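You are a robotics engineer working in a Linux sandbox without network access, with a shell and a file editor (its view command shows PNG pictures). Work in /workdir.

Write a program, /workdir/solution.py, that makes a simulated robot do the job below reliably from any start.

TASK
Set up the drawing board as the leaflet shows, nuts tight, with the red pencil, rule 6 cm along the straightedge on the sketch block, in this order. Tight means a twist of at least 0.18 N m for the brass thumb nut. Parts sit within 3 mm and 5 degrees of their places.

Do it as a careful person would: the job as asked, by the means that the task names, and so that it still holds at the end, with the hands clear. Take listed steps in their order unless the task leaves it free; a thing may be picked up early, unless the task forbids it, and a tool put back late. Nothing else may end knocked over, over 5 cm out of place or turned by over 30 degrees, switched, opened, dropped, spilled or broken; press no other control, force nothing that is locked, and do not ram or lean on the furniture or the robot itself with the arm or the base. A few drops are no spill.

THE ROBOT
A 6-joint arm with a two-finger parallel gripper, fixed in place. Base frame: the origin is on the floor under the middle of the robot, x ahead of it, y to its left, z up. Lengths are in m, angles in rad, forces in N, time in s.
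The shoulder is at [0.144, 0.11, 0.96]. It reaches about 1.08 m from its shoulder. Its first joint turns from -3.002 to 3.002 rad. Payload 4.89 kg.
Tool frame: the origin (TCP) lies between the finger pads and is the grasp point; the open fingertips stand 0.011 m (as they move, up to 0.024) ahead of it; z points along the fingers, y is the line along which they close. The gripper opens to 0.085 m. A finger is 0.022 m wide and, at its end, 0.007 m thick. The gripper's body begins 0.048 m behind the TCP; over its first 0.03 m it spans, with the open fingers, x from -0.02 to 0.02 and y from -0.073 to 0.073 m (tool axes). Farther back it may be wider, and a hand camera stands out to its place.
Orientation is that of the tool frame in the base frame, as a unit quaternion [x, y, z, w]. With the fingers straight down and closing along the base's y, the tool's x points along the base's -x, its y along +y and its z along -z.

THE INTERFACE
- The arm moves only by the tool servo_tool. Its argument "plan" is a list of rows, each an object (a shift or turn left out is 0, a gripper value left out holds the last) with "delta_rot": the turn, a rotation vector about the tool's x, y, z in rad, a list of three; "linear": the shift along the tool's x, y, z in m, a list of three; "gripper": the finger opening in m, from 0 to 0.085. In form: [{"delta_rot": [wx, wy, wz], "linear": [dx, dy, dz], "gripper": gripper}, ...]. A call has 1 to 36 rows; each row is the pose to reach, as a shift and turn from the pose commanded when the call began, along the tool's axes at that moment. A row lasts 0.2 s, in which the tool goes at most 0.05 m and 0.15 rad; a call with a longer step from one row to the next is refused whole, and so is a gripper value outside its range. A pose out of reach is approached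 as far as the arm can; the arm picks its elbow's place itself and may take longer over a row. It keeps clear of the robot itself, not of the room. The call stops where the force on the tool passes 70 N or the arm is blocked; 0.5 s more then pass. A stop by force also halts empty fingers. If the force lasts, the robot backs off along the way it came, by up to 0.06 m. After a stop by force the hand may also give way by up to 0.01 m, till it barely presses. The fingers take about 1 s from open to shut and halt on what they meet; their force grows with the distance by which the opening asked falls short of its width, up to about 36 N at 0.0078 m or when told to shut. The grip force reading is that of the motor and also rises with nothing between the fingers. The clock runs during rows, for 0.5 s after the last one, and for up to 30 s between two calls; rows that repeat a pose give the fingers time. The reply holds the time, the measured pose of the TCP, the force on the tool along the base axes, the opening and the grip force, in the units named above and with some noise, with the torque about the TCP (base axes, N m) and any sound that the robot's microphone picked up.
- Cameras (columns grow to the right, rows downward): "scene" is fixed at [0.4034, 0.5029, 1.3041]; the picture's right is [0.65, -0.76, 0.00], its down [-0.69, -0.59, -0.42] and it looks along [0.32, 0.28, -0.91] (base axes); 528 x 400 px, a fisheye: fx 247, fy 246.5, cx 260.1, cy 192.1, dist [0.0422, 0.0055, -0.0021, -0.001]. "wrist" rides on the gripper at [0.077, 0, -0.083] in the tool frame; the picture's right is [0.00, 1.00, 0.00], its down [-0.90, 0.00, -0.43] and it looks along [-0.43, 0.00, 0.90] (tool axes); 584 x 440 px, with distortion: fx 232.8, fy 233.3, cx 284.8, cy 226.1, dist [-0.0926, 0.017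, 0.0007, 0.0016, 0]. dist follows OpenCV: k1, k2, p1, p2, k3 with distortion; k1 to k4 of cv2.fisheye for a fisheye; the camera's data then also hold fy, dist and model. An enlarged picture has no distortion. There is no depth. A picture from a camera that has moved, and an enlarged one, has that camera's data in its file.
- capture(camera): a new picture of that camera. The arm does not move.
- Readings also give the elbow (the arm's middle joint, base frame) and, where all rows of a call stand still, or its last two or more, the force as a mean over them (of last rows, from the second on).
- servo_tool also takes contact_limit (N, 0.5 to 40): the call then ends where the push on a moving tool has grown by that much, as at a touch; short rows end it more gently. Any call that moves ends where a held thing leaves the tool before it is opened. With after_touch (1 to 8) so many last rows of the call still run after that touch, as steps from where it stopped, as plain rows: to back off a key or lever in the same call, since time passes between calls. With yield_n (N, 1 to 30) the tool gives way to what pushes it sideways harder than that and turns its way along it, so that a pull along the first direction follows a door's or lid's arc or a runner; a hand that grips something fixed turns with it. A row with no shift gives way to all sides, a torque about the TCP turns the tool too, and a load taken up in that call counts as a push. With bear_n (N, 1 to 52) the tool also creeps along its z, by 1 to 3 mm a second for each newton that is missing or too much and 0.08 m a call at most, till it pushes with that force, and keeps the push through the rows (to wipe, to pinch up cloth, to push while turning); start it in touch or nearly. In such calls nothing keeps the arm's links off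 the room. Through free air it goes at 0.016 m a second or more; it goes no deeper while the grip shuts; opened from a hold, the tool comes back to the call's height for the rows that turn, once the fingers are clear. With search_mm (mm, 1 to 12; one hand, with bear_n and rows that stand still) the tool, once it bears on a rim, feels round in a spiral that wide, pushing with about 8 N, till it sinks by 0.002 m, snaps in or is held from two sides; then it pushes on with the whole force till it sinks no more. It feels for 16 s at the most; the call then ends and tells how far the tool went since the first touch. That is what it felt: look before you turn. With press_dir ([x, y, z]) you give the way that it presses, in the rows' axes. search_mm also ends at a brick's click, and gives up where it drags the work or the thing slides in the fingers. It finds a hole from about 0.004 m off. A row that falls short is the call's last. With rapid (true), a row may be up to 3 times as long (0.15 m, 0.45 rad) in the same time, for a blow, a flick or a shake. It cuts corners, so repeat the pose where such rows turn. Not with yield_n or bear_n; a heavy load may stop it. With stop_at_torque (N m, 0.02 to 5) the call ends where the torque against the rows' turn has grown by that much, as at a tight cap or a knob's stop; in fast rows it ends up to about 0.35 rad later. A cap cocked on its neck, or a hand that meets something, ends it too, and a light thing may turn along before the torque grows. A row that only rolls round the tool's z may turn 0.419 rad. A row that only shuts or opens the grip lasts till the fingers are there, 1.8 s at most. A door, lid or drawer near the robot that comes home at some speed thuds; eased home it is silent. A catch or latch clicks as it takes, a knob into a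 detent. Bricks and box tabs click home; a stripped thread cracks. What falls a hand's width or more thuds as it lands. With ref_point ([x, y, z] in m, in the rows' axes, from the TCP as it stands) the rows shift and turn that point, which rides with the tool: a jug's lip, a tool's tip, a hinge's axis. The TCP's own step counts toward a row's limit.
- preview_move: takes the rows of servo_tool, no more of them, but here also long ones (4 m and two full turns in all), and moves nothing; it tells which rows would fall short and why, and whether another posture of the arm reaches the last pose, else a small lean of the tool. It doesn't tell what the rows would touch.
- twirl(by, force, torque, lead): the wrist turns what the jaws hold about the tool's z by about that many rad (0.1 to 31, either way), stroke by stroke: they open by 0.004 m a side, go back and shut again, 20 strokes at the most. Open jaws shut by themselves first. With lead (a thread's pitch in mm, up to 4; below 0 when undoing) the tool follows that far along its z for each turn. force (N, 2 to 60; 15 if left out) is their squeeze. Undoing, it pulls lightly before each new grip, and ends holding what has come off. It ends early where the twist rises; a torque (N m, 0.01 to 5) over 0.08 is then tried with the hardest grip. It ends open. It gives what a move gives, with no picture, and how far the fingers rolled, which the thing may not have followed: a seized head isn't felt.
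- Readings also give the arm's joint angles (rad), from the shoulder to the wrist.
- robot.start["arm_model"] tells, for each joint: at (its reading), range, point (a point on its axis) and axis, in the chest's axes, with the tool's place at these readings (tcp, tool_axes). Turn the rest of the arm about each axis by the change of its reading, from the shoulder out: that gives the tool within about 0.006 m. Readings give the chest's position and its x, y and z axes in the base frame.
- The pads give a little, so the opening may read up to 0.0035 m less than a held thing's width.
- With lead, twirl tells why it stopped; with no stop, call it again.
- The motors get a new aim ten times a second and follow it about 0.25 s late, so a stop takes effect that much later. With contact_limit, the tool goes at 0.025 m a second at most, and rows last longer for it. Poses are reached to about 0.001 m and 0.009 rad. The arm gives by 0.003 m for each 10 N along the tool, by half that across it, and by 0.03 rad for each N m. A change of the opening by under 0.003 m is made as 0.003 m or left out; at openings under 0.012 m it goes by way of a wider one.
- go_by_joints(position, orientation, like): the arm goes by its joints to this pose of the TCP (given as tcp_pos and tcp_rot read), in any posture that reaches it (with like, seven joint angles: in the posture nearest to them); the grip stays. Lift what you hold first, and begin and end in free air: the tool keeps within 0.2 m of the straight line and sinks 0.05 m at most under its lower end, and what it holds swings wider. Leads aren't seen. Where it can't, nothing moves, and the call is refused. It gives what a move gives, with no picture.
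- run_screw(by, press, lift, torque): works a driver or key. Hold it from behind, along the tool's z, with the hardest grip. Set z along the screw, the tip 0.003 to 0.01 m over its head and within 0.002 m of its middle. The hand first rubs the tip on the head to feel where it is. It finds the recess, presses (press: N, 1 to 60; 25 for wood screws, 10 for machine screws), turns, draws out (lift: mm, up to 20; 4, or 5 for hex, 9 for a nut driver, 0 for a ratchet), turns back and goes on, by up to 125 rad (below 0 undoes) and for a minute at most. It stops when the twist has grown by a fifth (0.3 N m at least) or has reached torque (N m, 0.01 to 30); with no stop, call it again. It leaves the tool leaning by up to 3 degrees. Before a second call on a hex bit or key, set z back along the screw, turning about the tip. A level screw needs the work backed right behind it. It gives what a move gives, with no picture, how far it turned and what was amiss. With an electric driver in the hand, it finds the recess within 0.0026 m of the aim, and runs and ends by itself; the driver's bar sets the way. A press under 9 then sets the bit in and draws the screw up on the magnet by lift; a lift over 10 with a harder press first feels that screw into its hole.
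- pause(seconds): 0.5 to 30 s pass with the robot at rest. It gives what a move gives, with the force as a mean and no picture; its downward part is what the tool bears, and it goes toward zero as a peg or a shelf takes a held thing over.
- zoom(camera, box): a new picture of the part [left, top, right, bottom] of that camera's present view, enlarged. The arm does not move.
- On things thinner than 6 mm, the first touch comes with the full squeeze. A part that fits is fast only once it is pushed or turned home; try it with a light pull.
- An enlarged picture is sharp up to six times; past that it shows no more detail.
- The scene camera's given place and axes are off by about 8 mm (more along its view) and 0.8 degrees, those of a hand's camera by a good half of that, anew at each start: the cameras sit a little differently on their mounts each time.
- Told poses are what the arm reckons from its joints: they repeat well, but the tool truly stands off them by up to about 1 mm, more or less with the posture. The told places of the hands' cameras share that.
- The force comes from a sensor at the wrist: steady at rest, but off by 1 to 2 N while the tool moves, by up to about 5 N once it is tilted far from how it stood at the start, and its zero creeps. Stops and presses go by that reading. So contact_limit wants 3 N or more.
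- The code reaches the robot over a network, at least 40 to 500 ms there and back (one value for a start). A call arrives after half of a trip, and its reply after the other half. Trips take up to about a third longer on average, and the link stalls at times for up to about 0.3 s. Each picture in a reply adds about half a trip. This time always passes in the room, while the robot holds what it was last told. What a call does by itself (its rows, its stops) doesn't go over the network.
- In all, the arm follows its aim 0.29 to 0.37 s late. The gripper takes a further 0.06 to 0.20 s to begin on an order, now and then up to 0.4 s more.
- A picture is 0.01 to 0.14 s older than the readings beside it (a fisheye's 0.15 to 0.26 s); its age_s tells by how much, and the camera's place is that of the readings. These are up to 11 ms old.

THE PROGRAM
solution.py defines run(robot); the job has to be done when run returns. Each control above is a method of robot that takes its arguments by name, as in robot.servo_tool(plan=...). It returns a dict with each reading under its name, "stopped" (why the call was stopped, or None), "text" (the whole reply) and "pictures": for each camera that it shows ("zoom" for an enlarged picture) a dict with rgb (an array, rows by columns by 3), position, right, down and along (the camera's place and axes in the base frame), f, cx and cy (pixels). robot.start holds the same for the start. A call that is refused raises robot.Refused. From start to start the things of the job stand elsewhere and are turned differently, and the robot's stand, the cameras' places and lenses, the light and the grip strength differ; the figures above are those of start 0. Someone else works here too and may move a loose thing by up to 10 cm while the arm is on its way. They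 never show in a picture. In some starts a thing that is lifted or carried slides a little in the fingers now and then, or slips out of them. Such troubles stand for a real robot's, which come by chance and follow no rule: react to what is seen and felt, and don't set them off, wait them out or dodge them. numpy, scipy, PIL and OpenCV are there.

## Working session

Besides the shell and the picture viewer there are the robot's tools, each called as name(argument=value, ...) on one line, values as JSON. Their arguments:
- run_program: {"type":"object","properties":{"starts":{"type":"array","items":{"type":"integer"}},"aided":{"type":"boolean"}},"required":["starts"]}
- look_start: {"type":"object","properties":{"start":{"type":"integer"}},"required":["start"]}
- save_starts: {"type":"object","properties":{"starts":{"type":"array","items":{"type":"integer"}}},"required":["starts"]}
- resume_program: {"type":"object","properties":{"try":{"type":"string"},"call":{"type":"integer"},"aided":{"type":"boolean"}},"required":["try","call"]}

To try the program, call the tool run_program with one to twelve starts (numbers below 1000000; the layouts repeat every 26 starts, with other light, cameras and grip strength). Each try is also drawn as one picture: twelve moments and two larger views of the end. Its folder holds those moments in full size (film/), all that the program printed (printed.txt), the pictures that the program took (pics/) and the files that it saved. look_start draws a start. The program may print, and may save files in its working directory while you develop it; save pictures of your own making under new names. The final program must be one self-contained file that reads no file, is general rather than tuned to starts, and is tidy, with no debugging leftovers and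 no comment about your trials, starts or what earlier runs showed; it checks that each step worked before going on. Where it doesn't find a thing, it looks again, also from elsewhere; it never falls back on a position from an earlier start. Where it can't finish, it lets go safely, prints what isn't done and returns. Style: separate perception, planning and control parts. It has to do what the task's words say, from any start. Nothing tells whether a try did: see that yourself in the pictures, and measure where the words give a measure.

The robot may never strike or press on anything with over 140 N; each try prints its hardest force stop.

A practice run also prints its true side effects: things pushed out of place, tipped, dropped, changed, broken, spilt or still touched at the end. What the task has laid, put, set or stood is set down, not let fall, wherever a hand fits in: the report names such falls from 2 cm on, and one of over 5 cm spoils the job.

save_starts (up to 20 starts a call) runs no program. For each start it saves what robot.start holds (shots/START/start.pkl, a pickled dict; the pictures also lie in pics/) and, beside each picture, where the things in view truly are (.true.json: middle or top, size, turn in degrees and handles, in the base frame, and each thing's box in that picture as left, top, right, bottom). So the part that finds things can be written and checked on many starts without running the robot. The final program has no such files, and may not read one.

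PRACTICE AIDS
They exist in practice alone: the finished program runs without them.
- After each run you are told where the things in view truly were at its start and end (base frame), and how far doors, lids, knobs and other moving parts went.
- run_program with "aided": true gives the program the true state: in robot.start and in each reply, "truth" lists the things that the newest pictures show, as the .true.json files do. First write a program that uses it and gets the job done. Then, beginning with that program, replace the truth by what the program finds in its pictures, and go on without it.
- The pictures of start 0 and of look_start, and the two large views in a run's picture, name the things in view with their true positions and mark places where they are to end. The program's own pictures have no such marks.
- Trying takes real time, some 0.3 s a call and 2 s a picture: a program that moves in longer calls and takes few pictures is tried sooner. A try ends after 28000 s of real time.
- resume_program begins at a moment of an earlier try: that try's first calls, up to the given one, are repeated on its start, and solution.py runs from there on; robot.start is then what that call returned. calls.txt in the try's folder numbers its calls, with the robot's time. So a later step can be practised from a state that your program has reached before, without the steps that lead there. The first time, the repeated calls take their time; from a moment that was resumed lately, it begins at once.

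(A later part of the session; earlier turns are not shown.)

```bash
cd /workdir; cat src/d_plan.py src/e_control.py
```

```text
# ======================================================================================
# Planning
# ======================================================================================

class Reach:
    """Which poses the arm can take, from the lengths of its links."""

    def __init__(self, start):
        model = start['arm_model']
        base, shoulder, _, elbow, wrist, bend, flange = np.array(model['point']) + start['chest position']
        sideways = np.array(model['axis'][1])
        links = [np.linalg.norm(np.cross(b - a, sideways)) for a, b in ((shoulder, elbow), (elbow, wrist))]
        self.base, self.length = base, sum(links) - 0.012
        self.offset, self.step = (bend - base) @ sideways, (flange - bend) @ np.array(model['axis'][5])
        self.hand = (np.array(model['tcp']) + start['chest position'] - bend) @ np.array(model['axis'][6])

    def bearing(self, tool):
        """The first joint's angle at a pose."""
        x, y, _ = tool[:3, 3] - self.hand * tool[:3, 2] - self.base
        return np.arctan2(y, x) - np.arcsin(self.offset / max(np.hypot(x, y), 2 * self.offset))

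    def yaw(self, tool):
        """The hand's yaw, counted on from the middle of the wrist's range."""
        return self.bearing(tool) + wrap(yaw_and_tilt(tool[:3, :3])[0] - self.bearing(tool))

    def allows(self, tool):
        sideways = rot(UP * self.bearing(tool)) @ EY
        wrist = tool[:3, 3] - self.hand * tool[:3, 2] - self.base - self.offset * sideways
        wrist = wrist - abs(self.step) * unit(np.cross(tool[:3, 2], sideways))
        return 0.2 < np.linalg.norm(wrist) < self.length and abs(self.yaw(tool) - self.bearing(tool)) < 2.75

    def drawn_in(self, tool):
        """The pose, shifted towards the robot till it is in reach."""
        inward = unit((self.base - tool[:3, 3]) * (1, 1, 0))
        return next((T for T in (shifted(tool, inward * d) for d in np.arange(0, 0.3, 0.01)) if self.allows(T)), tool)

    def between(self, start, end, stride, swivel):
        """Poses on the straight way to another, starting and ending softly, the wrist within its range."""
        a, b = (np.r_[T[:3, 3], self.yaw(T), yaw_and_tilt(T[:3, :3])[1]] for T in (start, end))
        change = b - a
        count = max(np.linalg.norm(change[:3]) / stride, (abs(change[3]) + np.linalg.norm(change[4:])) / swivel)
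        t = np.linspace(0, 1, int(1.5 * count) + 2)[1:, None]
        return [pose(x[:3], tool_turn(x[3], x[4:])) for x in a + change * t * t * (3 - 2 * t)]


def backed(tool, by):
    return shifted(tool, -by * tool[:3, 2])


def slope(tool):
    """The angle between the fingers and straight down."""
    return angle_between(tool[:3, 2], -UP)


def clearance(things, points, within=0.02):
    for thing in things:
        within = thing.distance(points, within)
    return within


def squared_up(thing):
    """A round thing's pose, turned about its own axis so that its y is level."""
    if not thing.shape.is_round:
        return thing.at
    axis = thing.at[:3, 2]
    level = unit(np.cross(UP, axis)) if np.hypot(*axis[:2]) > 0.06 else unit(np.cross(axis, EX))
    return pose(thing.at[:3, 3], np.c_[np.cross(level, axis), level, axis])


@functools.cache
def grasps(shape):
    """Poses of the tool in a thing's frame, each with what speaks against it."""
    tip, found = fingertip(shape.width), []
    for pitch, (rank, (point, bite)) in itertools.product(np.radians(np.arange(-90, 91, 10)), enumerate(shape.holds)):
        turn = rot(UP * (0 if shape.is_round else np.pi / 2)) @ FINGERS_DOWN @ rot(EY * pitch)
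        tool = pose(point - turn[:, 2] * (tip - bite), turn)
        x, _, z = apply(inverse(tool), shape.face).T
        under_pads = np.sum((np.abs(x) < 0.0105) & (z > -0.013) & (z < tip - 0.0005))
        found.append((tool, under_pads, 0.8 * abs(pitch) + 0.04 * rank + 8 * abs(point[1])))
    most = max(under_pads for tool, under_pads, _ in found if slope(tool) < 0.01)
    spins = np.arange(0, 2 * np.pi - 0.01, np.pi / 12 if shape.is_round else np.pi)
    return [(level_pose((0, 0, 0), spin) @ tool, cost + max(0, 1 - under_pads / most))
            for tool, under_pads, cost in found if under_pads > 0.3 * most for spin in spins]


Transfer = collections.namedtuple('Transfer', 'grasp opening goal')
HOVER, STEEPEST = 0.05, 1.0


class Planner:
    """Chooses grasps, ways and places to look from, keeping clear of what the scene holds."""

    def __init__(self, reach, scene):
        self.reach, self.scene = reach, scene

    def obstacles(self, *but):
        kit = self.scene.all(KIT)
        table = kit[0].at if kit else self.scene.board @ pose((0.035, -0.22, -BOARD_HEIGHT))
        return self.scene.without(*but) + [Thing(TABLE, table)]

    @property
    def travel_height(self):
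        """The TCP's height at which the fingertips pass over a pencil that stands in its holder."""
        return self.scene.table_height + 0.2

    def crowding(self, tool, opening, thing, others):
        """What speaks against bringing the open hand to a thing at this pose; infinite if it does not fit."""
        if slope(tool) > STEEPEST or not all(self.reach.allows(backed(tool, d)) for d in (0, HOVER)):
            return np.inf
        hand, everything = hand_skin(opening), others + [thing]
        shut = apply(tool, hand_skin(thing.shape.width + 0.006))
        if min(clearance(everything, apply(tool, hand), 0.002), clearance(everything, shut, 0.002)) < 0.0014:
            return np.inf
        room = min(clearance(everything, apply(shifted(backed(tool, d), 0.005 * UP), hand), 0.006)
                   for d in (0, 0.015, 0.03, HOVER, 0.09))
        return np.inf if room < 0.0014 else 0.5 * slope(tool) + 3 * (1 - room / 0.006) ** 2

    def turn_cost(self, tool):
        return 0.06 * (self.reach.yaw(tool) - self.reach.bearing(tool)) ** 2

    def best_goal(self, shape, grasp, goals, others):
        """Of the poses that a thing may be put at, the one that suits this grasp best, and its cost."""
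        best = np.inf, None
        for goal in sorted(goals, key=lambda g: self.turn_cost(g @ grasp)):
            cost = self.turn_cost(goal @ grasp)
            if cost + 0.5 * slope(goal @ grasp) + 0.05 < best[0]:
                cost += self.crowding(goal @ grasp, shape.width + 0.012, Thing(shape, goal), others)
                best = (cost, goal) if cost < best[0] else best
        return best

    def transfer(self, thing, goals, shunned=()):
        """The best way to take a thing to one of these poses, or None."""
        at, others = squared_up(thing), self.obstacles(thing)
        options = [(cost + 0.5 * (slope(at @ grasp) + min(slope(g @ grasp) for g in goals[::4]))
                    + self.turn_cost(at @ grasp)
                    + sum(np.linalg.norm(at @ grasp - tried) < 0.5 for tried in shunned), cost, grasp)
                   for grasp, cost in grasps(thing.shape) if slope(at @ grasp) <= STEEPEST]
        best, least = None, np.inf
        for bound, cost, grasp in sorted(options, key=lambda option: option[0]):
            if bound > least - 0.05:
                break
            taking, opening = min((self.crowding(at @ grasp, thing.shape.width + gap, thing, others), thing.shape.width + gap)
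                                  for gap in (0.014, 0.008))
            taking += bound - 0.5 * slope(at @ grasp)
            if taking < least:
                putting, goal = self.best_goal(thing.shape, grasp, goals, others)
                total = taking + putting - 0.5 * min(slope(g @ grasp) for g in goals[::4])
                if total < least:
                    best, least = Transfer(grasp, opening, goal), total
        return best

    def rests(self, thing):
        """Free places on the mat to set a thing down at, from where it is easier to take."""
        kit, others = self.scene.one(KIT).at, self.obstacles(thing)
        turn = rot(EY * np.pi / 2) if lean(thing.at) > 2 else np.eye(3)
        if not thing.shape.is_round:
            turn = rot(UP * heading(thing.at))
        corners = thing.shape.corners @ turn.T
        middle = (corners.min(0) + corners.max(0)) / 2 * (1, 1, 0) + UP * corners[:, 2].min()
        for x, y in itertools.product((-0.04, -0.07, 0), (0.46, 0.49, 0.43, 0.04, -0.02)):
            at = pose(apply(kit, (x, y, 0)) - middle, turn)
            if clearance(others, Thing(thing.shape, shifted(at, 0.02 * UP)).skin) > 0.012:
                yield spun(at, apply(at, thing.shape.middle)) if thing.shape.is_round else [at]

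    def lift(self, tool, load, others, height):
        """Where to take a thing first: straight up, or back along the fingers if that is freer."""
        def room(way):
            points = np.vstack([hand_skin(load.shape.width), load.skin])
            return min(clearance(others, apply(shifted(tool, way * d), points), 0.004) for d in (0.012, 0.025))
        way = UP if slope(tool) < 0.05 or room(UP) >= room(-tool[:3, 2]) - 0.0005 else -tool[:3, 2]
        return self.reach.drawn_in(shifted(tool, way * height / way[2]))

    def route(self, start, end, opening, load=None, others=None):
        """The stops of a free way between two poses: low with a load, and over everything without."""
        others = self.obstacles() if others is None else others
        points = np.vstack([hand_skin(round(opening, 3))[::2]] + ([load.skin] if load else []))
        wanted = min([0.012] + [clearance(others, apply(T, points)) - 0.001 for T in (start, end)])
        far = np.linalg.norm(end[:2, 3] - start[:2, 3]) > 0.02 or np.linalg.norm(end[:3, :3] - start[:3, :3]) > 0.2
        lowest = max(start[2, 3], end[2, 3], self.travel_height if far and not load else 0)
        spots = [None] + [apply(self.scene.board, spot) for spot in ((0, 0, 0), (-0.1, -0.16, 0), (-0.08, 0.16, 0))]
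        options = itertools.product(np.arange(0, 0.2, 0.015), range(len(spots)), (False, True))
        best, most = None, -np.inf
        for rise, k, slanting in sorted(options, key=lambda o: o[0] + 0.04 * bool(o[1]) + 0.01 * o[2]):
            height = lowest + rise
            ups = [backed(T, (height - T[2, 3]) / np.cos(slope(T))) if slanting else shifted(T, UP * (height - T[2, 3]))
                   for T in (start, end)]
            turning = [] if k == 0 else [pose(np.r_[spots[k][:2], height], T[:3, :3]) for T in (start, end)]
            stops = [self.reach.drawn_in(T) for T in (ups[0], *turning, ups[1])] + [end]
            room = 0.012
            for T in (T for a, b in zip([start] + stops, stops) for T in self.reach.between(a, b, 0.016, 0.13)):
                room = clearance(others, apply(T, points), room)
                if room <= most:
                    break
            if room >= wanted:
                return stops
            if room > most:
                best, most = stops, room
        if most < 0.001:
            raise Trouble('there is no free way')
        return best

    def stand(self, mount, eye, target):
        """The pose of the tool with the camera at a place and a target in its free field."""
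        toward = target - eye
        yaw = np.arctan2(*(target - self.reach.base)[1::-1])
        ahead = np.arctan2(toward @ rot(UP * yaw) @ EX, -toward[2])
        turn = tool_turn(yaw, rot(UP * yaw) @ EY * (np.clip(ahead, -0.25, 0.5) - ahead))
        tool = pose(eye - turn @ mount[:3, 3], turn)
        return shifted(tool, UP * max(0, self.travel_height - tool[2, 3]))

    def stands(self, mount, target, thing=None):
        """Three poses from which a target is seen well, far apart."""
        others, hand, found = self.obstacles(thing), hand_skin(0.085)[::3], []
        around = target + 0.012 * np.vstack([np.eye(3)[:2], -np.eye(3)[:2], UP]) + 0.004 * UP
        for radius, angle in [(0, 0), *itertools.product((0.08, 0.15, 0.24), np.arange(12) * np.pi / 6)]:
            eye = np.r_[target[:2] + radius * np.array([np.cos(angle), np.sin(angle)]), self.travel_height + 0.085]
            tool = self.stand(mount, eye, target)
            if self.reach.allows(tool) and clearance(others, apply(tool, hand)) > 0.015:
                found.append((tool, unit(eye - target), hidden(around, eye, others).mean() + 0.3 * slope(tool)
                              + 0.5 * (radius > 0.2)))
        if len(found) < 3:
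            raise Trouble('there is no place to look from')
        best = max(itertools.combinations(found, 3),
                   key=lambda c: np.linalg.norm(np.cross(c[1][1] - c[0][1], c[2][1] - c[0][1])) ** 0.5
                   - 0.5 * sum(option[2] for option in c))
        return [option[0] for option in best]


def spun(at, about=None):
    """A pose in each of 24 turns about the vertical."""
    about = at[:3, 3] if about is None else about
    return [level_pose(about, yaw) @ shifted(at, -about) for yaw in np.arange(24) * np.pi / 12]


# ======================================================================================
# Control
# ======================================================================================

class Arm:
    """Moves, touches, grips and pictures. load is the thing held, in the tool frame."""

    def __init__(self, robot):
        self.robot, self.reach, self.eye, self.load = robot, Reach(robot.start), Eye(), None
        self.read(robot.start)
        self.aim = self.pose
        self.last_view = View(robot.start['pictures']['wrist'], self.eye, self.pose, self.opening)
        self.mount = inverse(self.pose) @ self.last_view.told

    def read(self, reply):
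        self.pose = pose(reply['tcp_pos'], Rotation.from_quat(reply['tcp_rot']).as_matrix())
        self.opening, self.stopped = reply['grip_width'], reply['stopped'] or ''
        self.force = np.array(reply.get('mean force', reply['wrist_force']))
        return reply

    @property
    def held(self):
        return self.load.moved(self.pose)

    def send(self, rows, end, **options):
        """Runs rows that lead to a pose, and keeps track of what the arm aims at."""
        self.read(self.robot.servo_tool(plan=rows, **options))
        lag = np.clip(end[:3, 3] - self.pose[:3, 3], -0.0006, 0.0006)
        twist = np.clip(rotvec(end[:3, :3] @ self.pose[:3, :3].T), -0.005, 0.005)
        self.aim = self.pose if self.stopped else pose(self.pose[:3, 3] + lag, rot(twist) @ self.pose[:3, :3])
        if self.load and ('left the tool' in self.stopped or self.opening < self.load.shape.width - 0.005):
            name, self.load = self.load.shape.name, None
            raise Trouble(f'the {name} left the fingers')

    def follow(self, poses, **options):
        """Runs through poses, a row each, till the last one or a stop."""
        while poses:
            rows = []
            for step in (inverse(self.aim) @ T for T in poses[:36]):
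                if rows and np.linalg.norm(rotvec(step[:3, :3])) > 2.5:
                    break
                rows.append(dict(linear=step[:3, 3].tolist(), delta_rot=rotvec(step[:3, :3]).tolist()))
            self.send(rows, poses[len(rows) - 1], **options)
            if self.stopped or np.linalg.norm(poses[len(rows) - 1][:3, 3] - self.pose[:3, 3]) > 0.004:
                return
            poses = poses[len(rows):]

    def go(self, *stops):
        """A free move through these poses, slower with a load."""
        pace = (0.02, 0.08) if self.load else (0.042, 0.12)
        poses = [T for a, b in zip((self.aim, *stops), stops) for T in self.reach.between(a, b, *pace)]
        self.follow(poses + poses[-1:])
        if self.stopped or np.linalg.norm(stops[-1][:3, 3] - self.pose[:3, 3]) > 0.006:
            raise Trouble(f'a move fell short ({self.stopped or "out of reach"})')

    def settle(self, tool, point=(0, 0, 0)):
        """Brings a point that rides with the tool to its place as nearly as the arm can."""
        place, target = apply(tool, point), tool
        for _ in range(3):
            self.go(target)
            if np.abs(apply(self.pose, point) - place).max() < 0.0006 and (
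                    np.linalg.norm(rotvec(tool[:3, :3] @ self.pose[:3, :3].T)) < 0.01):
                break
            target = pose(place - self.pose[:3, :3] @ point, tool[:3, :3])

    def touch(self, shift, force, stride=0.0015):
        """A slow straight move. Tells whether it met something."""
        count = int(np.linalg.norm(shift) / stride) + 1
        self.follow([shifted(self.aim, shift * k / count) for k in range(1, count + 1)], contact_limit=force)
        return bool(self.stopped)

    def grip(self, opening):
        self.send([dict(gripper=float(opening))], self.aim)

    def feel(self):
        """The force on the tool at rest."""
        self.read(self.robot.pause(seconds=0.6))
        return self.force

    def roll(self, angle, advance=0.0, **options):
        """Turns the hand about its own axis."""
        parts = np.linspace(0, 1, int(abs(angle) / (0.14 if advance else 0.4)) + 2)[1:]
        rows = [dict(linear=[0, 0, advance * t], delta_rot=[0, 0, angle * t]) for t in parts.tolist()]
        self.send(rows, self.aim @ level_pose((0, 0, advance), angle), **options)

    def twirl(self, angle, torque):
        """Screws on what lies between the fingers. Tells whether the torque was reached."""
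        self.read(self.robot.twirl(by=angle, torque=torque, lead=1.0))
        self.aim = self.pose
        return 'torque asked' in self.stopped

    def look(self):
        self.last_view = View(self.robot.capture(camera='wrist')['pictures']['wrist'], self.eye, self.pose, self.opening)
        return self.last_view

    def zoom(self, points):
        """A picture that just holds these points."""
        lens = self.last_view
        pixels = lens.project(apply(lens.told @ inverse(self.pose @ self.mount), points))
        share = max(1 / 6, *((np.ptp(pixels, axis=0) + 24) / lens.size))
        if share > 0.7:
            return self.look()
        corner = np.clip((pixels.min(0) + pixels.max(0) - share * lens.size) / 2, 0, (1 - share) * lens.size)
        reply = self.robot.zoom(camera='wrist', box=[int(v) for v in (*corner, *(corner + share * lens.size))])
        return View(reply['pictures']['zoom'], self.eye, self.pose, self.opening)
```

```bash
cd /workdir; cat src/f_job.py src/z_dev.py
```

```text
# ======================================================================================
# The job
# ======================================================================================

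# A part's pose on the board, how far above that it meets what guides it, and how far off it may lie.
Place = collections.namedtuple('Place', 'at entry slack')

NUDGES = [np.zeros(3)] + [rot(UP * (angle + radius * 500)) @ EX * radius
                          for radius, count in ((0.0012, 5), (0.0023, 8)) for angle in np.arange(count) * 2 * np.pi / count]
SURVEY = [(x, y) for x in (-0.06, 0.11) for y in (-0.32, -0.12, 0.1, 0.3)]
OUTSKIRTS = [(0.03, -0.45), (-0.14, -0.22), (-0.14, 0), (-0.14, 0.22), (0.03, 0.45), (0.03, 0)]
LINE, TORQUE, ATTEMPTS = 0.06, 0.3, 10


def details(thing):
    """The groups of points that are worth a close-up each."""
    pieces = thing.shape.pieces
    groups = [p.corners for p in pieces[2:4]] if thing.shape is STRAIGHTEDGE else [
        pieces[0].corners if thing.shape is BLOCK else thing.shape.corners]
    return [apply(thing.at, corners) for corners in groups]


class Job:
    def __init__(self, robot):
        self.arm = Arm(robot)
        self.scene = self.planner = None

    # ---- Finding things ----

    def find_rings(self):
        """Looks round from above for the board's red rings. Gives the point between them."""
        height = self.arm.reach.base[2] + 0.12
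        self.arm.go(self.arm.reach.drawn_in(shifted(self.arm.aim, UP * max(0, height - self.arm.aim[2, 3]))))
        for radius, bearing in itertools.product((0.58, 0.72), (0.45, 0.1, 0.8, -0.3, -0.7)):
            self.arm.go(pose(rot(UP * bearing) @ (radius, 0, height), tool_turn(0)))
            view = self.arm.look()
            found = ring_pair(view)
            if found:
                return np.mean([view.on_level(outline, found[1]).mean(0) for outline in found[0]], axis=0)
        raise Trouble('the board is not to be seen')

    def find_board(self):
        """Looks at the rings with the hand turned and tilted, which tells the camera's seat as well."""
        middle, views = self.find_rings(), []
        for yaw, tilt, offset in ((0, (0, 0, 0), (-0.05, 0, 0.3)), (0, (0, -0.4, 0), (-0.13, 0, 0.26)),
                                  (0, (0, 0.3, 0), (0, 0, 0.28)), (0, (0.35, 0, 0), (-0.03, -0.09, 0.27)),
                                  (0, (-0.35, 0, 0), (-0.03, 0.09, 0.27)), (1.5, (0, 0, 0), (0, -0.03, 0.28)),
                                  (-1.5, (0, 0, 0), (0, 0.03, 0.28))):
            turn = tool_turn(yaw, tilt)
            self.arm.go(self.arm.reach.drawn_in(pose(middle + offset - turn @ self.arm.mount[:3, 3], turn)))
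            views.append(self.arm.look())
        board, scatter = calibrate(self.arm.eye, views)
        if scatter > 0.0006:
            raise Trouble('the views of the board do not agree')
        balance(self.arm.eye, views, board)
        board = max((board @ level_pose((0, 0, 0), yaw) for yaw in (0, np.pi)),
                    key=lambda at: support(views, Thing(BOARD, at)))
        self.scene = Scene(board)
        self.planner = Planner(self.arm.reach, self.scene)

    def travel(self, tool):
        self.arm.go(*self.planner.route(self.arm.aim, tool, self.arm.opening, self.arm.load))

    def views_from(self, spots):
        """Wide pictures from above these spots of the board's plane, taken in a short round."""
        eyes = [apply(self.scene.board, (x, y, 0.29)) for x, y in spots]
        turn, views = tool_turn(heading(self.scene.board)), []
        while eyes:
            eye = eyes.pop(int(np.argmin([np.linalg.norm(e - self.arm.pose[:3, 3]) for e in eyes])))
            self.travel(self.arm.reach.drawn_in(pose(eye - turn @ self.arm.mount[:3, 3], turn)))
            views.append(self.arm.look())
        return views

    def close_ups(self, middle, groups, thing=None):
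        """Enlarged pictures of groups of points from three sides, and a wide one from each."""
        stands, close, wide = self.planner.stands(self.arm.mount, middle, thing), [], []
        while stands:
            self.travel(stands.pop(int(np.argmin([np.linalg.norm(T - self.arm.pose) for T in stands]))))
            wide.append(self.arm.look())
            close += [self.arm.zoom(points) for points in groups]
        return close, wide

    def survey(self, shapes, near=None):
        """Looks for things, first round a point and then farther and farther off, till none is lacking."""
        spots, views = SURVEY, []
        if near is not None:
            spots = sorted(SURVEY, key=lambda spot: np.linalg.norm(apply(self.scene.board, (*spot, 0)) - near))
        for batch in ([spots] if near is None else [spots[:4], spots[4:]]) + [OUTSKIRTS]:
            views += self.views_from(batch)
            for spot, kinds in self.scene.update(views, shapes)[:5]:
                if self.scene.lacks(kinds):
                    self.scene.update(self.close_ups(spot, [spot + box(*[plus_minus(0.035)] * 3)])[0], kinds)
            if not self.scene.lacks(shapes):
                return

    def examine(self, thing):
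        """Measures a thing closely, and the board with it if it lies there."""
        close, wide = self.close_ups(thing.middle, details(thing), thing)
        others = self.scene.without(thing)
        if np.linalg.norm(thing.middle - self.scene.board[:3, 3]) < 0.15:
            self.follow_board(wide)
        best, share = fit(close if thing.shape in (NUT, PEG) else close + wide, thing, others, 0.005, 0.004, 0.2)
        if thing.shape in (NUT, PEG) and (share < 0.7 or lean(best.at) > 0.17):
            other, rival = identify(close, [thing.shape], thing.middle, EX, others, 0.9)
            best, share = (other, rival) if rival > share + 0.02 else (best, share)
        if share < 0.42:
            self.scene.things = others
            raise Trouble(f'the {thing.shape.name} is not where it was')
        thing.at = best.at
        self.scene.settle(thing)

    def follow_board(self, views):
        """Keeps the board's pose up to date; looks for it anew if it is not where it was."""
        held = [self.arm.held] if self.arm.load else []
        if self.scene.track_board(views, held):
            return True
        for view in self.views_from([(-0.05, 0)]):
            found = ring_pair(view)
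            if found:
                a, b = (view.on_level(outline, self.scene.board[2, 3]).mean(0) for outline in found[0])
                yaw = heading(self.scene.board)
                yaw += wrap(2 * (np.arctan2(*(a - b)[1::-1]) - np.pi / 2 - yaw)) / 2
                self.scene.move_board(level_pose((a + b) / 2, yaw))
            self.scene.track_board([view], [self.arm.held] if self.arm.load else [])
        return False

    def regard_load(self):
        """Looks at how the thing sits in the fingers now."""
        held = self.arm.held
        view = self.arm.zoom(held.corners)
        seen, share = fit([view], held, (), 0.007, (0.0008, 0.0004, 0.003), (0.002, 0.02, 0.002), self.arm.pose[:3, :3])
        if share < 0.45:
            seen, share = max((fit([view], held.moved(pose(-UP * slide)), (), 0.012, (0.004, 0.0004, 0.006),
                                   (0.002, 0.3, 0.002), self.arm.pose[:3, :3]) for slide in (0, 0.008, 0.018)),
                              key=lambda result: result[1])
        if share > 0.35:
            self.arm.load = seen.moved(inverse(self.arm.pose))

    # ---- Taking and putting ----

    def take(self, thing, plan):
        arm, others = self.arm, self.scene.without(thing)
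        thing.at = squared_up(thing)
        if abs(arm.opening - plan.opening) > 0.002:
            arm.grip(plan.opening)
        self.travel(backed(thing.at @ plan.grasp, HOVER))
        seen, share = fit([arm.zoom(thing.corners)], thing, others, 0.004, (0.001, 0.001, 0.0002), (0.002, 0.002, 0.02))
        if share < 0.35:
            raise Trouble(f'the {thing.shape.name} is not where it was')
        if not thing.shape.is_round:
            thing.at = seen.at
        thing.at = shifted(thing.at, seen.middle - thing.middle)
        tool = thing.at @ plan.grasp
        arm.settle(backed(tool, HOVER - 0.005), (0, 0, HOVER))
        way = tool[:3, 2]
        if arm.touch(way * ((tool[:3, 3] - arm.pose[:3, 3]) @ way), 5, 0.005):
            raise Trouble(f'the fingers met something on the way to the {thing.shape.name}')
        arm.grip(0)
        if abs(arm.opening - thing.shape.width) > 0.003:
            raise Trouble(f'the fingers missed the {thing.shape.name}')
        load = thing.moved(inverse(arm.pose))
        across = load.at[:3, :3] @ plan.grasp[:3, 1]
        point = apply(load.at, plan.grasp[:3, 3] + plan.grasp[:3, 2] * 0.015)
        arm.load = load.moved(pose(point * (1, 0, 1), swing(across, EY)) @ pose(-point))
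        self.scene.things = others
        rise = HOLDER_HEIGHT + 0.015 if thing.shape is PENCIL and lean(thing.at) < 0.2 else 0.03
        arm.go(self.planner.lift(arm.aim, arm.load, self.planner.obstacles(), rise))

    def tool_for(self, at):
        return at @ inverse(self.arm.load.at)

    def carry(self, at):
        self.travel(self.tool_for(at))
        self.regard_load()

    def sink(self, at, slack, press):
        """Lowers the load to a pose, feeling round where it catches; with press, till it bears there."""
        arm = self.arm
        for nudge in NUDGES:
            above = arm.held.at[2, 3] - at[2, 3]
            arm.settle(self.tool_for(shifted(at, nudge + UP * above)), arm.load.at[:3, 3])
            met = arm.touch(-UP * (arm.held.at[2, 3] - at[2, 3] + (0.006 if press else 0)), 4)
            if arm.held.at[2, 3] - at[2, 3] < slack and (met or not press):
                return
            arm.go(shifted(arm.aim, UP * 0.0035))
        raise Trouble(f'the {arm.load.shape.name} does not go home')

    def put(self, goal, entry, mouth=None):
        """Sets the load down at a pose; entry is how deep it goes into what guides it, mouth where it enters."""
        first = goal if mouth is None else pose(np.r_[mouth[:2], goal[2, 3]], goal[:3, :3])
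        self.arm.go(self.tool_for(shifted(first, UP * (entry + 0.005))))
        if mouth is not None:
            self.sink(shifted(first, UP * (entry - 0.007)), 0.002, False)
        self.sink(goal, 0.002 if entry < 0.01 else 0.004, True)
        self.release()

    def release(self):
        arm, thing = self.arm, self.arm.held
        arm.load = None
        arm.grip(thing.shape.width + 0.012)
        self.scene.things.append(thing)
        arm.touch(-arm.pose[:3, 2] * 0.03, 8, 0.005)
        arm.go(arm.reach.drawn_in(backed(arm.aim, 0.03)))
        return thing

    def set_aside(self):
        """Sets the load down where it is safe: the pencil in its holder, anything else on the mat."""
        load = self.arm.load
        if load.shape is PENCIL:
            choices, entry = [spun(self.scene.one(KIT).at @ pose(HOLDER_BOTTOM))], HOLDER_HEIGHT - HOLDER_BOTTOM[2]
        else:
            choices, entry = self.planner.rests(self.arm.held), 0
        for goals in choices:
            _, goal = self.planner.best_goal(load.shape, inverse(load.at), goals, self.planner.obstacles())
            if goal is not None:
                self.carry(shifted(goal, UP * (entry + 0.015)))
                return self.put(goal, entry)
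        raise Trouble(f'there is no room for the {load.shape.name}')

    def recover(self):
        """Gets the hand empty and clear after a mishap."""
        arm = self.arm
        for _ in range(2):
            try:
                if arm.load:
                    arm.touch(UP * 0.03, 8, 0.005)
                    self.set_aside()
            except Trouble as trouble:
                print(f'Could not set it aside: {trouble}.')
        if arm.load:
            arm.touch(-UP * 0.15, 4, 0.004)
            self.release()
        arm.grip(min(0.085, arm.opening + 0.008))
        arm.touch(-arm.pose[:3, 2] * 0.04, 15, 0.005)
        arm.follow(arm.reach.between(arm.aim, arm.reach.drawn_in(
            shifted(arm.aim, UP * max(0, self.planner.travel_height - arm.aim[2, 3]))), 0.03, 0.1))
        arm.grip(0.085)

    def insist(self, step, *args):
        """Tries a step till it tells that it is done, clearing up after each mishap."""
        for _ in range(ATTEMPTS):
            try:
                if step(*args):
                    return
            except Trouble as trouble:
                print(f'Mishap: {trouble}.')
                self.recover()
        raise Trouble('it failed again and again')

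    def fetch(self, shape, goals, tried):
        """Takes a loose thing in a grasp that suits one of the goals, and gives that goal.

        Where there is no such grasp, it sets the thing down better and gives None.
        """
        loose = [thing for thing in self.scene.all(shape) if thing not in self.scene.fitted]
        self.survey({shape, NUT, PEG, PENCIL} if shape.is_round else {shape}, (loose[0] if loose else self.scene.things[0]).middle)
        loose = [thing for thing in self.scene.all(shape) if thing not in self.scene.fitted]
        if not loose:
            raise Trouble(f'no {shape.name} is to be seen')
        loose.sort(key=lambda thing: np.linalg.norm(thing.middle - goals[0][:3, 3]))
        for thing in loose:
            self.examine(thing)
            for aside, choice in enumerate(itertools.chain([goals], self.planner.rests(thing))):
                plan = self.planner.transfer(thing, choice, tried)
                if plan:
                    tried.append(squared_up(thing) @ plan.grasp)
                    self.take(thing, plan)
                    if not aside:
                        return plan.goal
                    self.carry(shifted(plan.goal, UP * 0.015))
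                    return self.put(plan.goal, 0)
        raise Trouble(f'the hand does not get at the {shape.name}')

    # ---- The steps ----

    def seated(self, shape, place):
        """The thing that sits at a place, as a close look shows, or None."""
        for thing in self.scene.all(shape):
            if np.linalg.norm(thing.at[:3, 3] - apply(self.scene.board, place.at[:3, 3])) < 0.012:
                self.examine(thing)
                off = inverse(self.scene.board @ place.at) @ thing.at
                turned_by = 0 if shape.is_round else abs(np.sin(heading(off))) * np.abs(shape.corners[:, 1]).max()
                if np.linalg.norm(off[:2, 3]) + turned_by < place.slack and abs(off[2, 3]) < 0.0025 and lean(off) < 0.07:
                    return thing
        return None

    def fit_part(self, shape, place, tried):
        """Puts a part at its place on the board, unless it is seen to sit there."""
        thing = self.seated(shape, place)
        if thing:
            self.scene.fitted.append(thing)
            return True
        goal = self.scene.board @ place.at
        goals = spun(goal) if shape.is_round else [goal] + [goal @ level_pose((0, 0, 0), np.pi)] * (shape is STRAIGHTEDGE)
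        goal = self.fetch(shape, goals, tried)
        if goal is not None:
            on_board = inverse(self.scene.board) @ goal
            self.carry(shifted(goal, UP * (place.entry + (0.016 if shape.is_round or place.entry else 0.03))))
            if not self.follow_board([self.arm.look()]):
                self.carry(shifted(self.scene.board @ on_board, UP * (place.entry + 0.016)))
            goal, mouth = self.scene.board @ on_board, None
            if shape is PEG:
                lugs = apply(self.scene.one(STRAIGHTEDGE).at, [(0, s * LUG_OFFSET, 0) for s in SIDES])
                mouth = min(lugs, key=lambda lug: np.linalg.norm(lug - goal[:3, 3]))
            self.put(goal, place.entry, mouth)
        return False

    def tighten(self, nut):
        """Runs a nut down its stud in long strokes, and then turns it home with a set torque."""
        arm, stroke = self.arm, 5.3
        stud = min(apply(self.scene.board, [(STUD_X, s * STUD_OFFSET, SPINE_HEIGHT) for s in SIDES]),
                   key=lambda point: np.linalg.norm(point - nut.middle))
        tool = pose(stud + UP * (0.007 + fingertip(NUT.width)), tool_turn(0))
        tool[:3, :3] = tool_turn(arm.reach.bearing(tool) + stroke / 2)
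        arm.grip(NUT.width + 0.012)
        self.travel(backed(tool, 0.03))
        arm.settle(backed(tool, 0.025), (0, 0, 0.04))
        if arm.touch(UP * (tool[2, 3] - arm.pose[2, 3]), 5, 0.005):
            raise Trouble('the fingers met something on the way to the nut')
        for _ in range(int((nut.at[2, 3] - stud[2] - 0.001) / 0.0008)):
            arm.grip(0)
            arm.roll(stroke)
            arm.grip(NUT.width + 0.008)
            arm.roll(-stroke)
        arm.roll(stroke / 2)
        tight = any(arm.twirl(15, TORQUE) for _ in range(6))
        arm.grip(NUT.width + 0.012)
        arm.go(backed(arm.aim, 0.04))
        nut.at = shifted(nut.at, stud - nut.at[:3, 3])
        self.examine(nut)
        return tight and abs(nut.at[2, 3] - stud[2]) < 0.0015

    def mount_block(self):
        self.insist(self.fit_part, BLOCK, Place(pose((STUD_X, 0, 0)), STUD_HEIGHT, 0.003), [])

    def screw_on_nuts(self):
        for side in SIDES:
            self.insist(self.fit_part, NUT, Place(pose((STUD_X, side * STUD_OFFSET, STUD_HEIGHT - 0.0045)), 0.0045, 0.002), [])
            self.insist(self.tighten, self.scene.fitted[-1])

    def lay_straightedge(self):
        self.insist(self.fit_part, STRAIGHTEDGE, Place(pose((0, 0, PAPER_HEIGHT)), 0, 0.002), [])

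    def push_in_pegs(self):
        for side in SIDES:
            self.examine(self.scene.one(STRAIGHTEDGE))
            foot = PAPER_HEIGHT + LUG_HEIGHT - PIN_LENGTH
            self.insist(self.fit_part, PEG, Place(pose((0, side * LUG_OFFSET, foot)), PIN_LENGTH, 0.003), [])

    def rule_line(self):
        self.insist(self.try_line, [])

    def try_line(self, tried):
        """Rules the line along the plate's edge that is away from the spine, and measures it."""
        arm, ruler = self.arm, self.scene.one(STRAIGHTEDGE)
        self.examine(ruler)
        yaw = heading(self.scene.board) + wrap(2 * (heading(ruler.at) - heading(self.scene.board))) / 2
        edge = level_pose(np.r_[ruler.at[:2, 3], self.scene.board[2, 3] + PAPER_HEIGHT], yaw) @ pose((-PLATE_HALF_WIDTH, 0, 0))
        length = LINE + 0.003
        start = edge @ pose((-0.0025, -length / 2, 0))
        goals = [start @ level_pose((0, 0, 0), turn) for turn in (0, np.pi)]
        goal = self.fetch(PENCIL, goals, tried)
        if goal is None:
            return False
        self.carry(shifted(goal, UP * 0.025))
        arm.settle(self.tool_for(shifted(goal, UP * 0.008)), arm.load.at[:3, 3])
        if not arm.touch(-UP * 0.016, 3, 0.001):
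            raise Trouble('the pencil does not meet the paper')
        arm.go(shifted(arm.aim, UP * 0.002))
        inward, along = edge[:3, 0], edge[:3, 1]
        free = arm.feel()
        for _ in range(8):
            arm.follow([shifted(arm.aim, inward * 0.0007)] * 2)
            if (free - arm.feel()) @ inward > 0.6:
                break
        down = dict(bear_n=3, press_dir=(-UP @ arm.pose[:3, :3]).tolist())
        arm.follow([arm.aim] * 8, **down)
        arm.follow([shifted(arm.aim, along * length * t) for t in np.linspace(0, 1, 33)[1:].tolist() + [1, 1]], **down)
        arm.go(shifted(arm.aim, UP * 0.003 - inward * 0.001), shifted(arm.aim, UP * 0.025 - inward * 0.004))
        self.set_aside()
        self.travel(self.planner.stand(arm.mount, apply(edge, (-0.1, 0, 0.25)), edge[:3, 3]))
        drawn = line_length(arm.zoom(apply(edge, box([0], plus_minus(0.06), [0]))), edge)
        print(f'The line measures {drawn * 100:.1f} cm.')
        return drawn >= LINE

    def run(self):
        steps = [('finding the board', self.find_board),
                 ('looking over the kit', lambda: self.survey({KIT, BLOCK, STRAIGHTEDGE, PENCIL, NUT, PEG})),
                 ('the sketch block on the studs', self.mount_block),
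                 ('the thumb nuts tight', self.screw_on_nuts),
                 ('the straightedge over the ringed holes', self.lay_straightedge),
                 ('the pegs through the lugs', self.push_in_pegs),
                 ('the ruled line', self.rule_line)]
        for k, (_, step) in enumerate(steps):
            try:
                step()
            except Trouble as trouble:
                print(f'Stopped: {trouble}. Not done: {"; ".join(name for name, _ in steps[k:])}.')
                return
        print('The board is set up and the line is ruled.')


def run(robot):
    Job(robot).run()


# ---- development hooks ----
import pickle as _pk, time as _tm, traceback as _tb, base64 as _b64
np.set_printoptions(precision=4, suppress=True, linewidth=200)
_F = None; _ST = dict(t=0, calls=0, pics=0, truth=None, job=None); _VIEWS = []; _STATES = []
def _log(*a):
    global _F
    if _F is None: _F = open('dev.txt', 'w')
    _F.write(f"[{_ST['t']:.0f} c{_ST['calls']} p{_ST['pics']}] " + ' '.join(str(x) for x in a) + '\n'); _F.flush()
_print = print
def print(*a): _log('PRINT', *a); _print(*a)
def _desc(t):
    j = _ST['job']; B = j.scene.board if j and j.scene else np.eye(4); r = inverse(B) @ t.at
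    return f"{t.shape.name} {(r[:3,3]*1000).round(1)} lean {np.degrees(lean(r)):.1f} yaw {np.degrees(heading(r)):.1f}"
class _Robot:
    def __init__(s, r): s.r = r; s.start = r.start; s.Refused = r.Refused
    def __getattr__(s, n):
        def f(**k):
            o = getattr(s.r, n)(**k); _ST['calls'] += 1; _ST['t'] = o.get('time', _ST['t'])
            if n in ('capture', 'zoom'):
                _ST['pics'] += 1; a = _ST['job'].arm
                p = dict(list(o['pictures'].values())[0]); p['rgb'] = cv2.imencode('.jpg', p['rgb'], [cv2.IMWRITE_JPEG_QUALITY, 95, cv2.IMWRITE_JPEG_SAMPLING_FACTOR, cv2.IMWRITE_JPEG_SAMPLING_FACTOR_444])[1]
                sc = _ST['job'].scene
                _VIEWS.append(dict(pic=p, T=a.pose, w=a.opening, truth=o.get('truth'), things=[(t.shape.name, t.at) for t in (sc.things if sc else []) + ([a.held] if a.load else [])]))
            if o.get('truth'): _ST['truth'] = o['truth']
            if o.get('stopped') or n == 'twirl' or 'bear_n' in k or 'sound' in str(o.keys()) or n == 'pause':
                _log('  ', n, o.get('stopped'), o.get('tcp_pos'), 'F', o.get('mean force', o.get('wrist_force')), 'M', o.get('ft_torque'), 'w', o.get('grip_width'), {q: v for q, v in o.items() if 'sound' in q or 'roll' in q or 'heard' in q})
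            return o
        return f
def _wrap(cls, name, after=None, before=None):
    g = getattr(cls, name)
    def f(s, *a, **k):
        if before: _log(name, '>', before(s, *a, **k))
        r = g(s, *a, **k)
        if after: _log(name, '=', after(s, r, *a, **k))
        return r
    setattr(cls, name, f)
_fit = fit
def fit(*a, **k):
    r = _fit(*a, **k); _ST['share'] = round(r[1], 2); return r
def _state(j): return _pk.dumps(dict(seat=j.arm.eye.seat, gains=j.arm.eye.gains, start={k: v for k, v in j.arm.robot.start.items()}, things=[(t.shape.name, t.at, t in j.scene.fitted) for t in j.scene.things]))
def _mark(j, name):
    if j.scene and not j.arm.load:
        d = _pk.loads(_state(j)); d['start'] = None; _STATES.append((_ST['calls'], name, d))
    return ''
_wrap(Job, 'find_board', lambda s, r: f"{s.scene.board[:3,3]} yaw {np.degrees(heading(s.scene.board)):.2f} seat {s.arm.eye.seat[:3,3]*1000}")
_wrap(Job, 'survey', lambda s, r, sh, *a: '; '.join(_desc(t) for t in s.scene.all(*sh) if t not in s.scene.fitted))
_wrap(Job, 'examine', lambda s, r, t: f"{_desc(t)} s{_ST['share']}")
_wrap(Scene, 'track_board', lambda s, r, *a: f"{r} {s.board[:3,3]} yaw {np.degrees(heading(s.board)):.2f} s{_ST['share']}")
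_wrap(Job, 'take', lambda s, r, t, p: f"{_desc(t)} s{_ST['share']} w {s.arm.opening} load {s.arm.load.at[:3,3]*1000}", lambda s, t, p: f"slope {np.degrees(slope(squared_up(t)@p.grasp)):.0f}>{np.degrees(slope(p.goal@p.grasp)):.0f} open {p.opening:.3f} yaw {np.degrees(s.arm.reach.yaw(squared_up(t)@p.grasp)):.0f}>{np.degrees(s.arm.reach.yaw(p.goal@p.grasp)):.0f} grasp {p.grasp[:3,3]*1000}")
_rl = Job.regard_load
def _regard(s):
    a = s.arm.load.at; _rl(s); b = s.arm.load.at
    _log('regard', f"s{_ST['share']} shift {(b[:3,3]-a[:3,3])*1000} turn {np.degrees(rotvec(b[:3,:3]@a[:3,:3].T)).round(1)}")
Job.regard_load = _regard
_wrap(Arm, 'touch', lambda s, r, *a: f"{r} " + (_desc(s.held) if s.load else str(s.pose[:3, 3])))
for _n in ('fit_part', 'tighten', 'try_line'):
    _wrap(Job, _n, lambda s, r, *a: r, lambda s, *a, _n=_n: _mark(s, _n))
_wrap(Job, 'recover', None, lambda s: '')
_SH = {s.name: s for s in (BOARD, KIT, BLOCK, STRAIGHTEDGE, PENCIL, NUT, PEG)}
def run(robot):
    r = _Robot(robot); t0 = _tm.time(); job = None
    try:
        if _RESUME:
            d = _pk.loads(_b64.b64decode(_RESUME)); o = robot.pause(seconds=0.5); c = robot.capture(camera='wrist')
            r.start = dict(o, arm_model=d['arm_model'], pictures=c['pictures']); r.start['chest position'] = d['chest']
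        job = _ST['job'] = Job(r)
        if _RESUME:
            job.arm.eye.seat, job.arm.eye.gains = d['seat'], d['gains']
            job.scene = Scene(d['things'][0][1]); job.planner = Planner(job.arm.reach, job.scene)
            job.scene.things = [Thing(_SH[n], at) for n, at, _ in d['things']]
            job.scene.fitted = [t for t, (_, _, f) in zip(job.scene.things, d['things']) if f]
        exec(_CODE, dict(globals(), job=job, arm=job.arm, robot=r))
    except Exception:
        _log(_tb.format_exc()); _print(_tb.format_exc()[-400:])
    _log('END real', round(_tm.time() - t0))
    _pk.dump(dict(views=_VIEWS, states=_STATES, seat=job.arm.eye.seat, gains=job.arm.eye.gains, arm_model=r.start['arm_model'], chest=r.start['chest position']), open('log.pkl', 'wb'))
```

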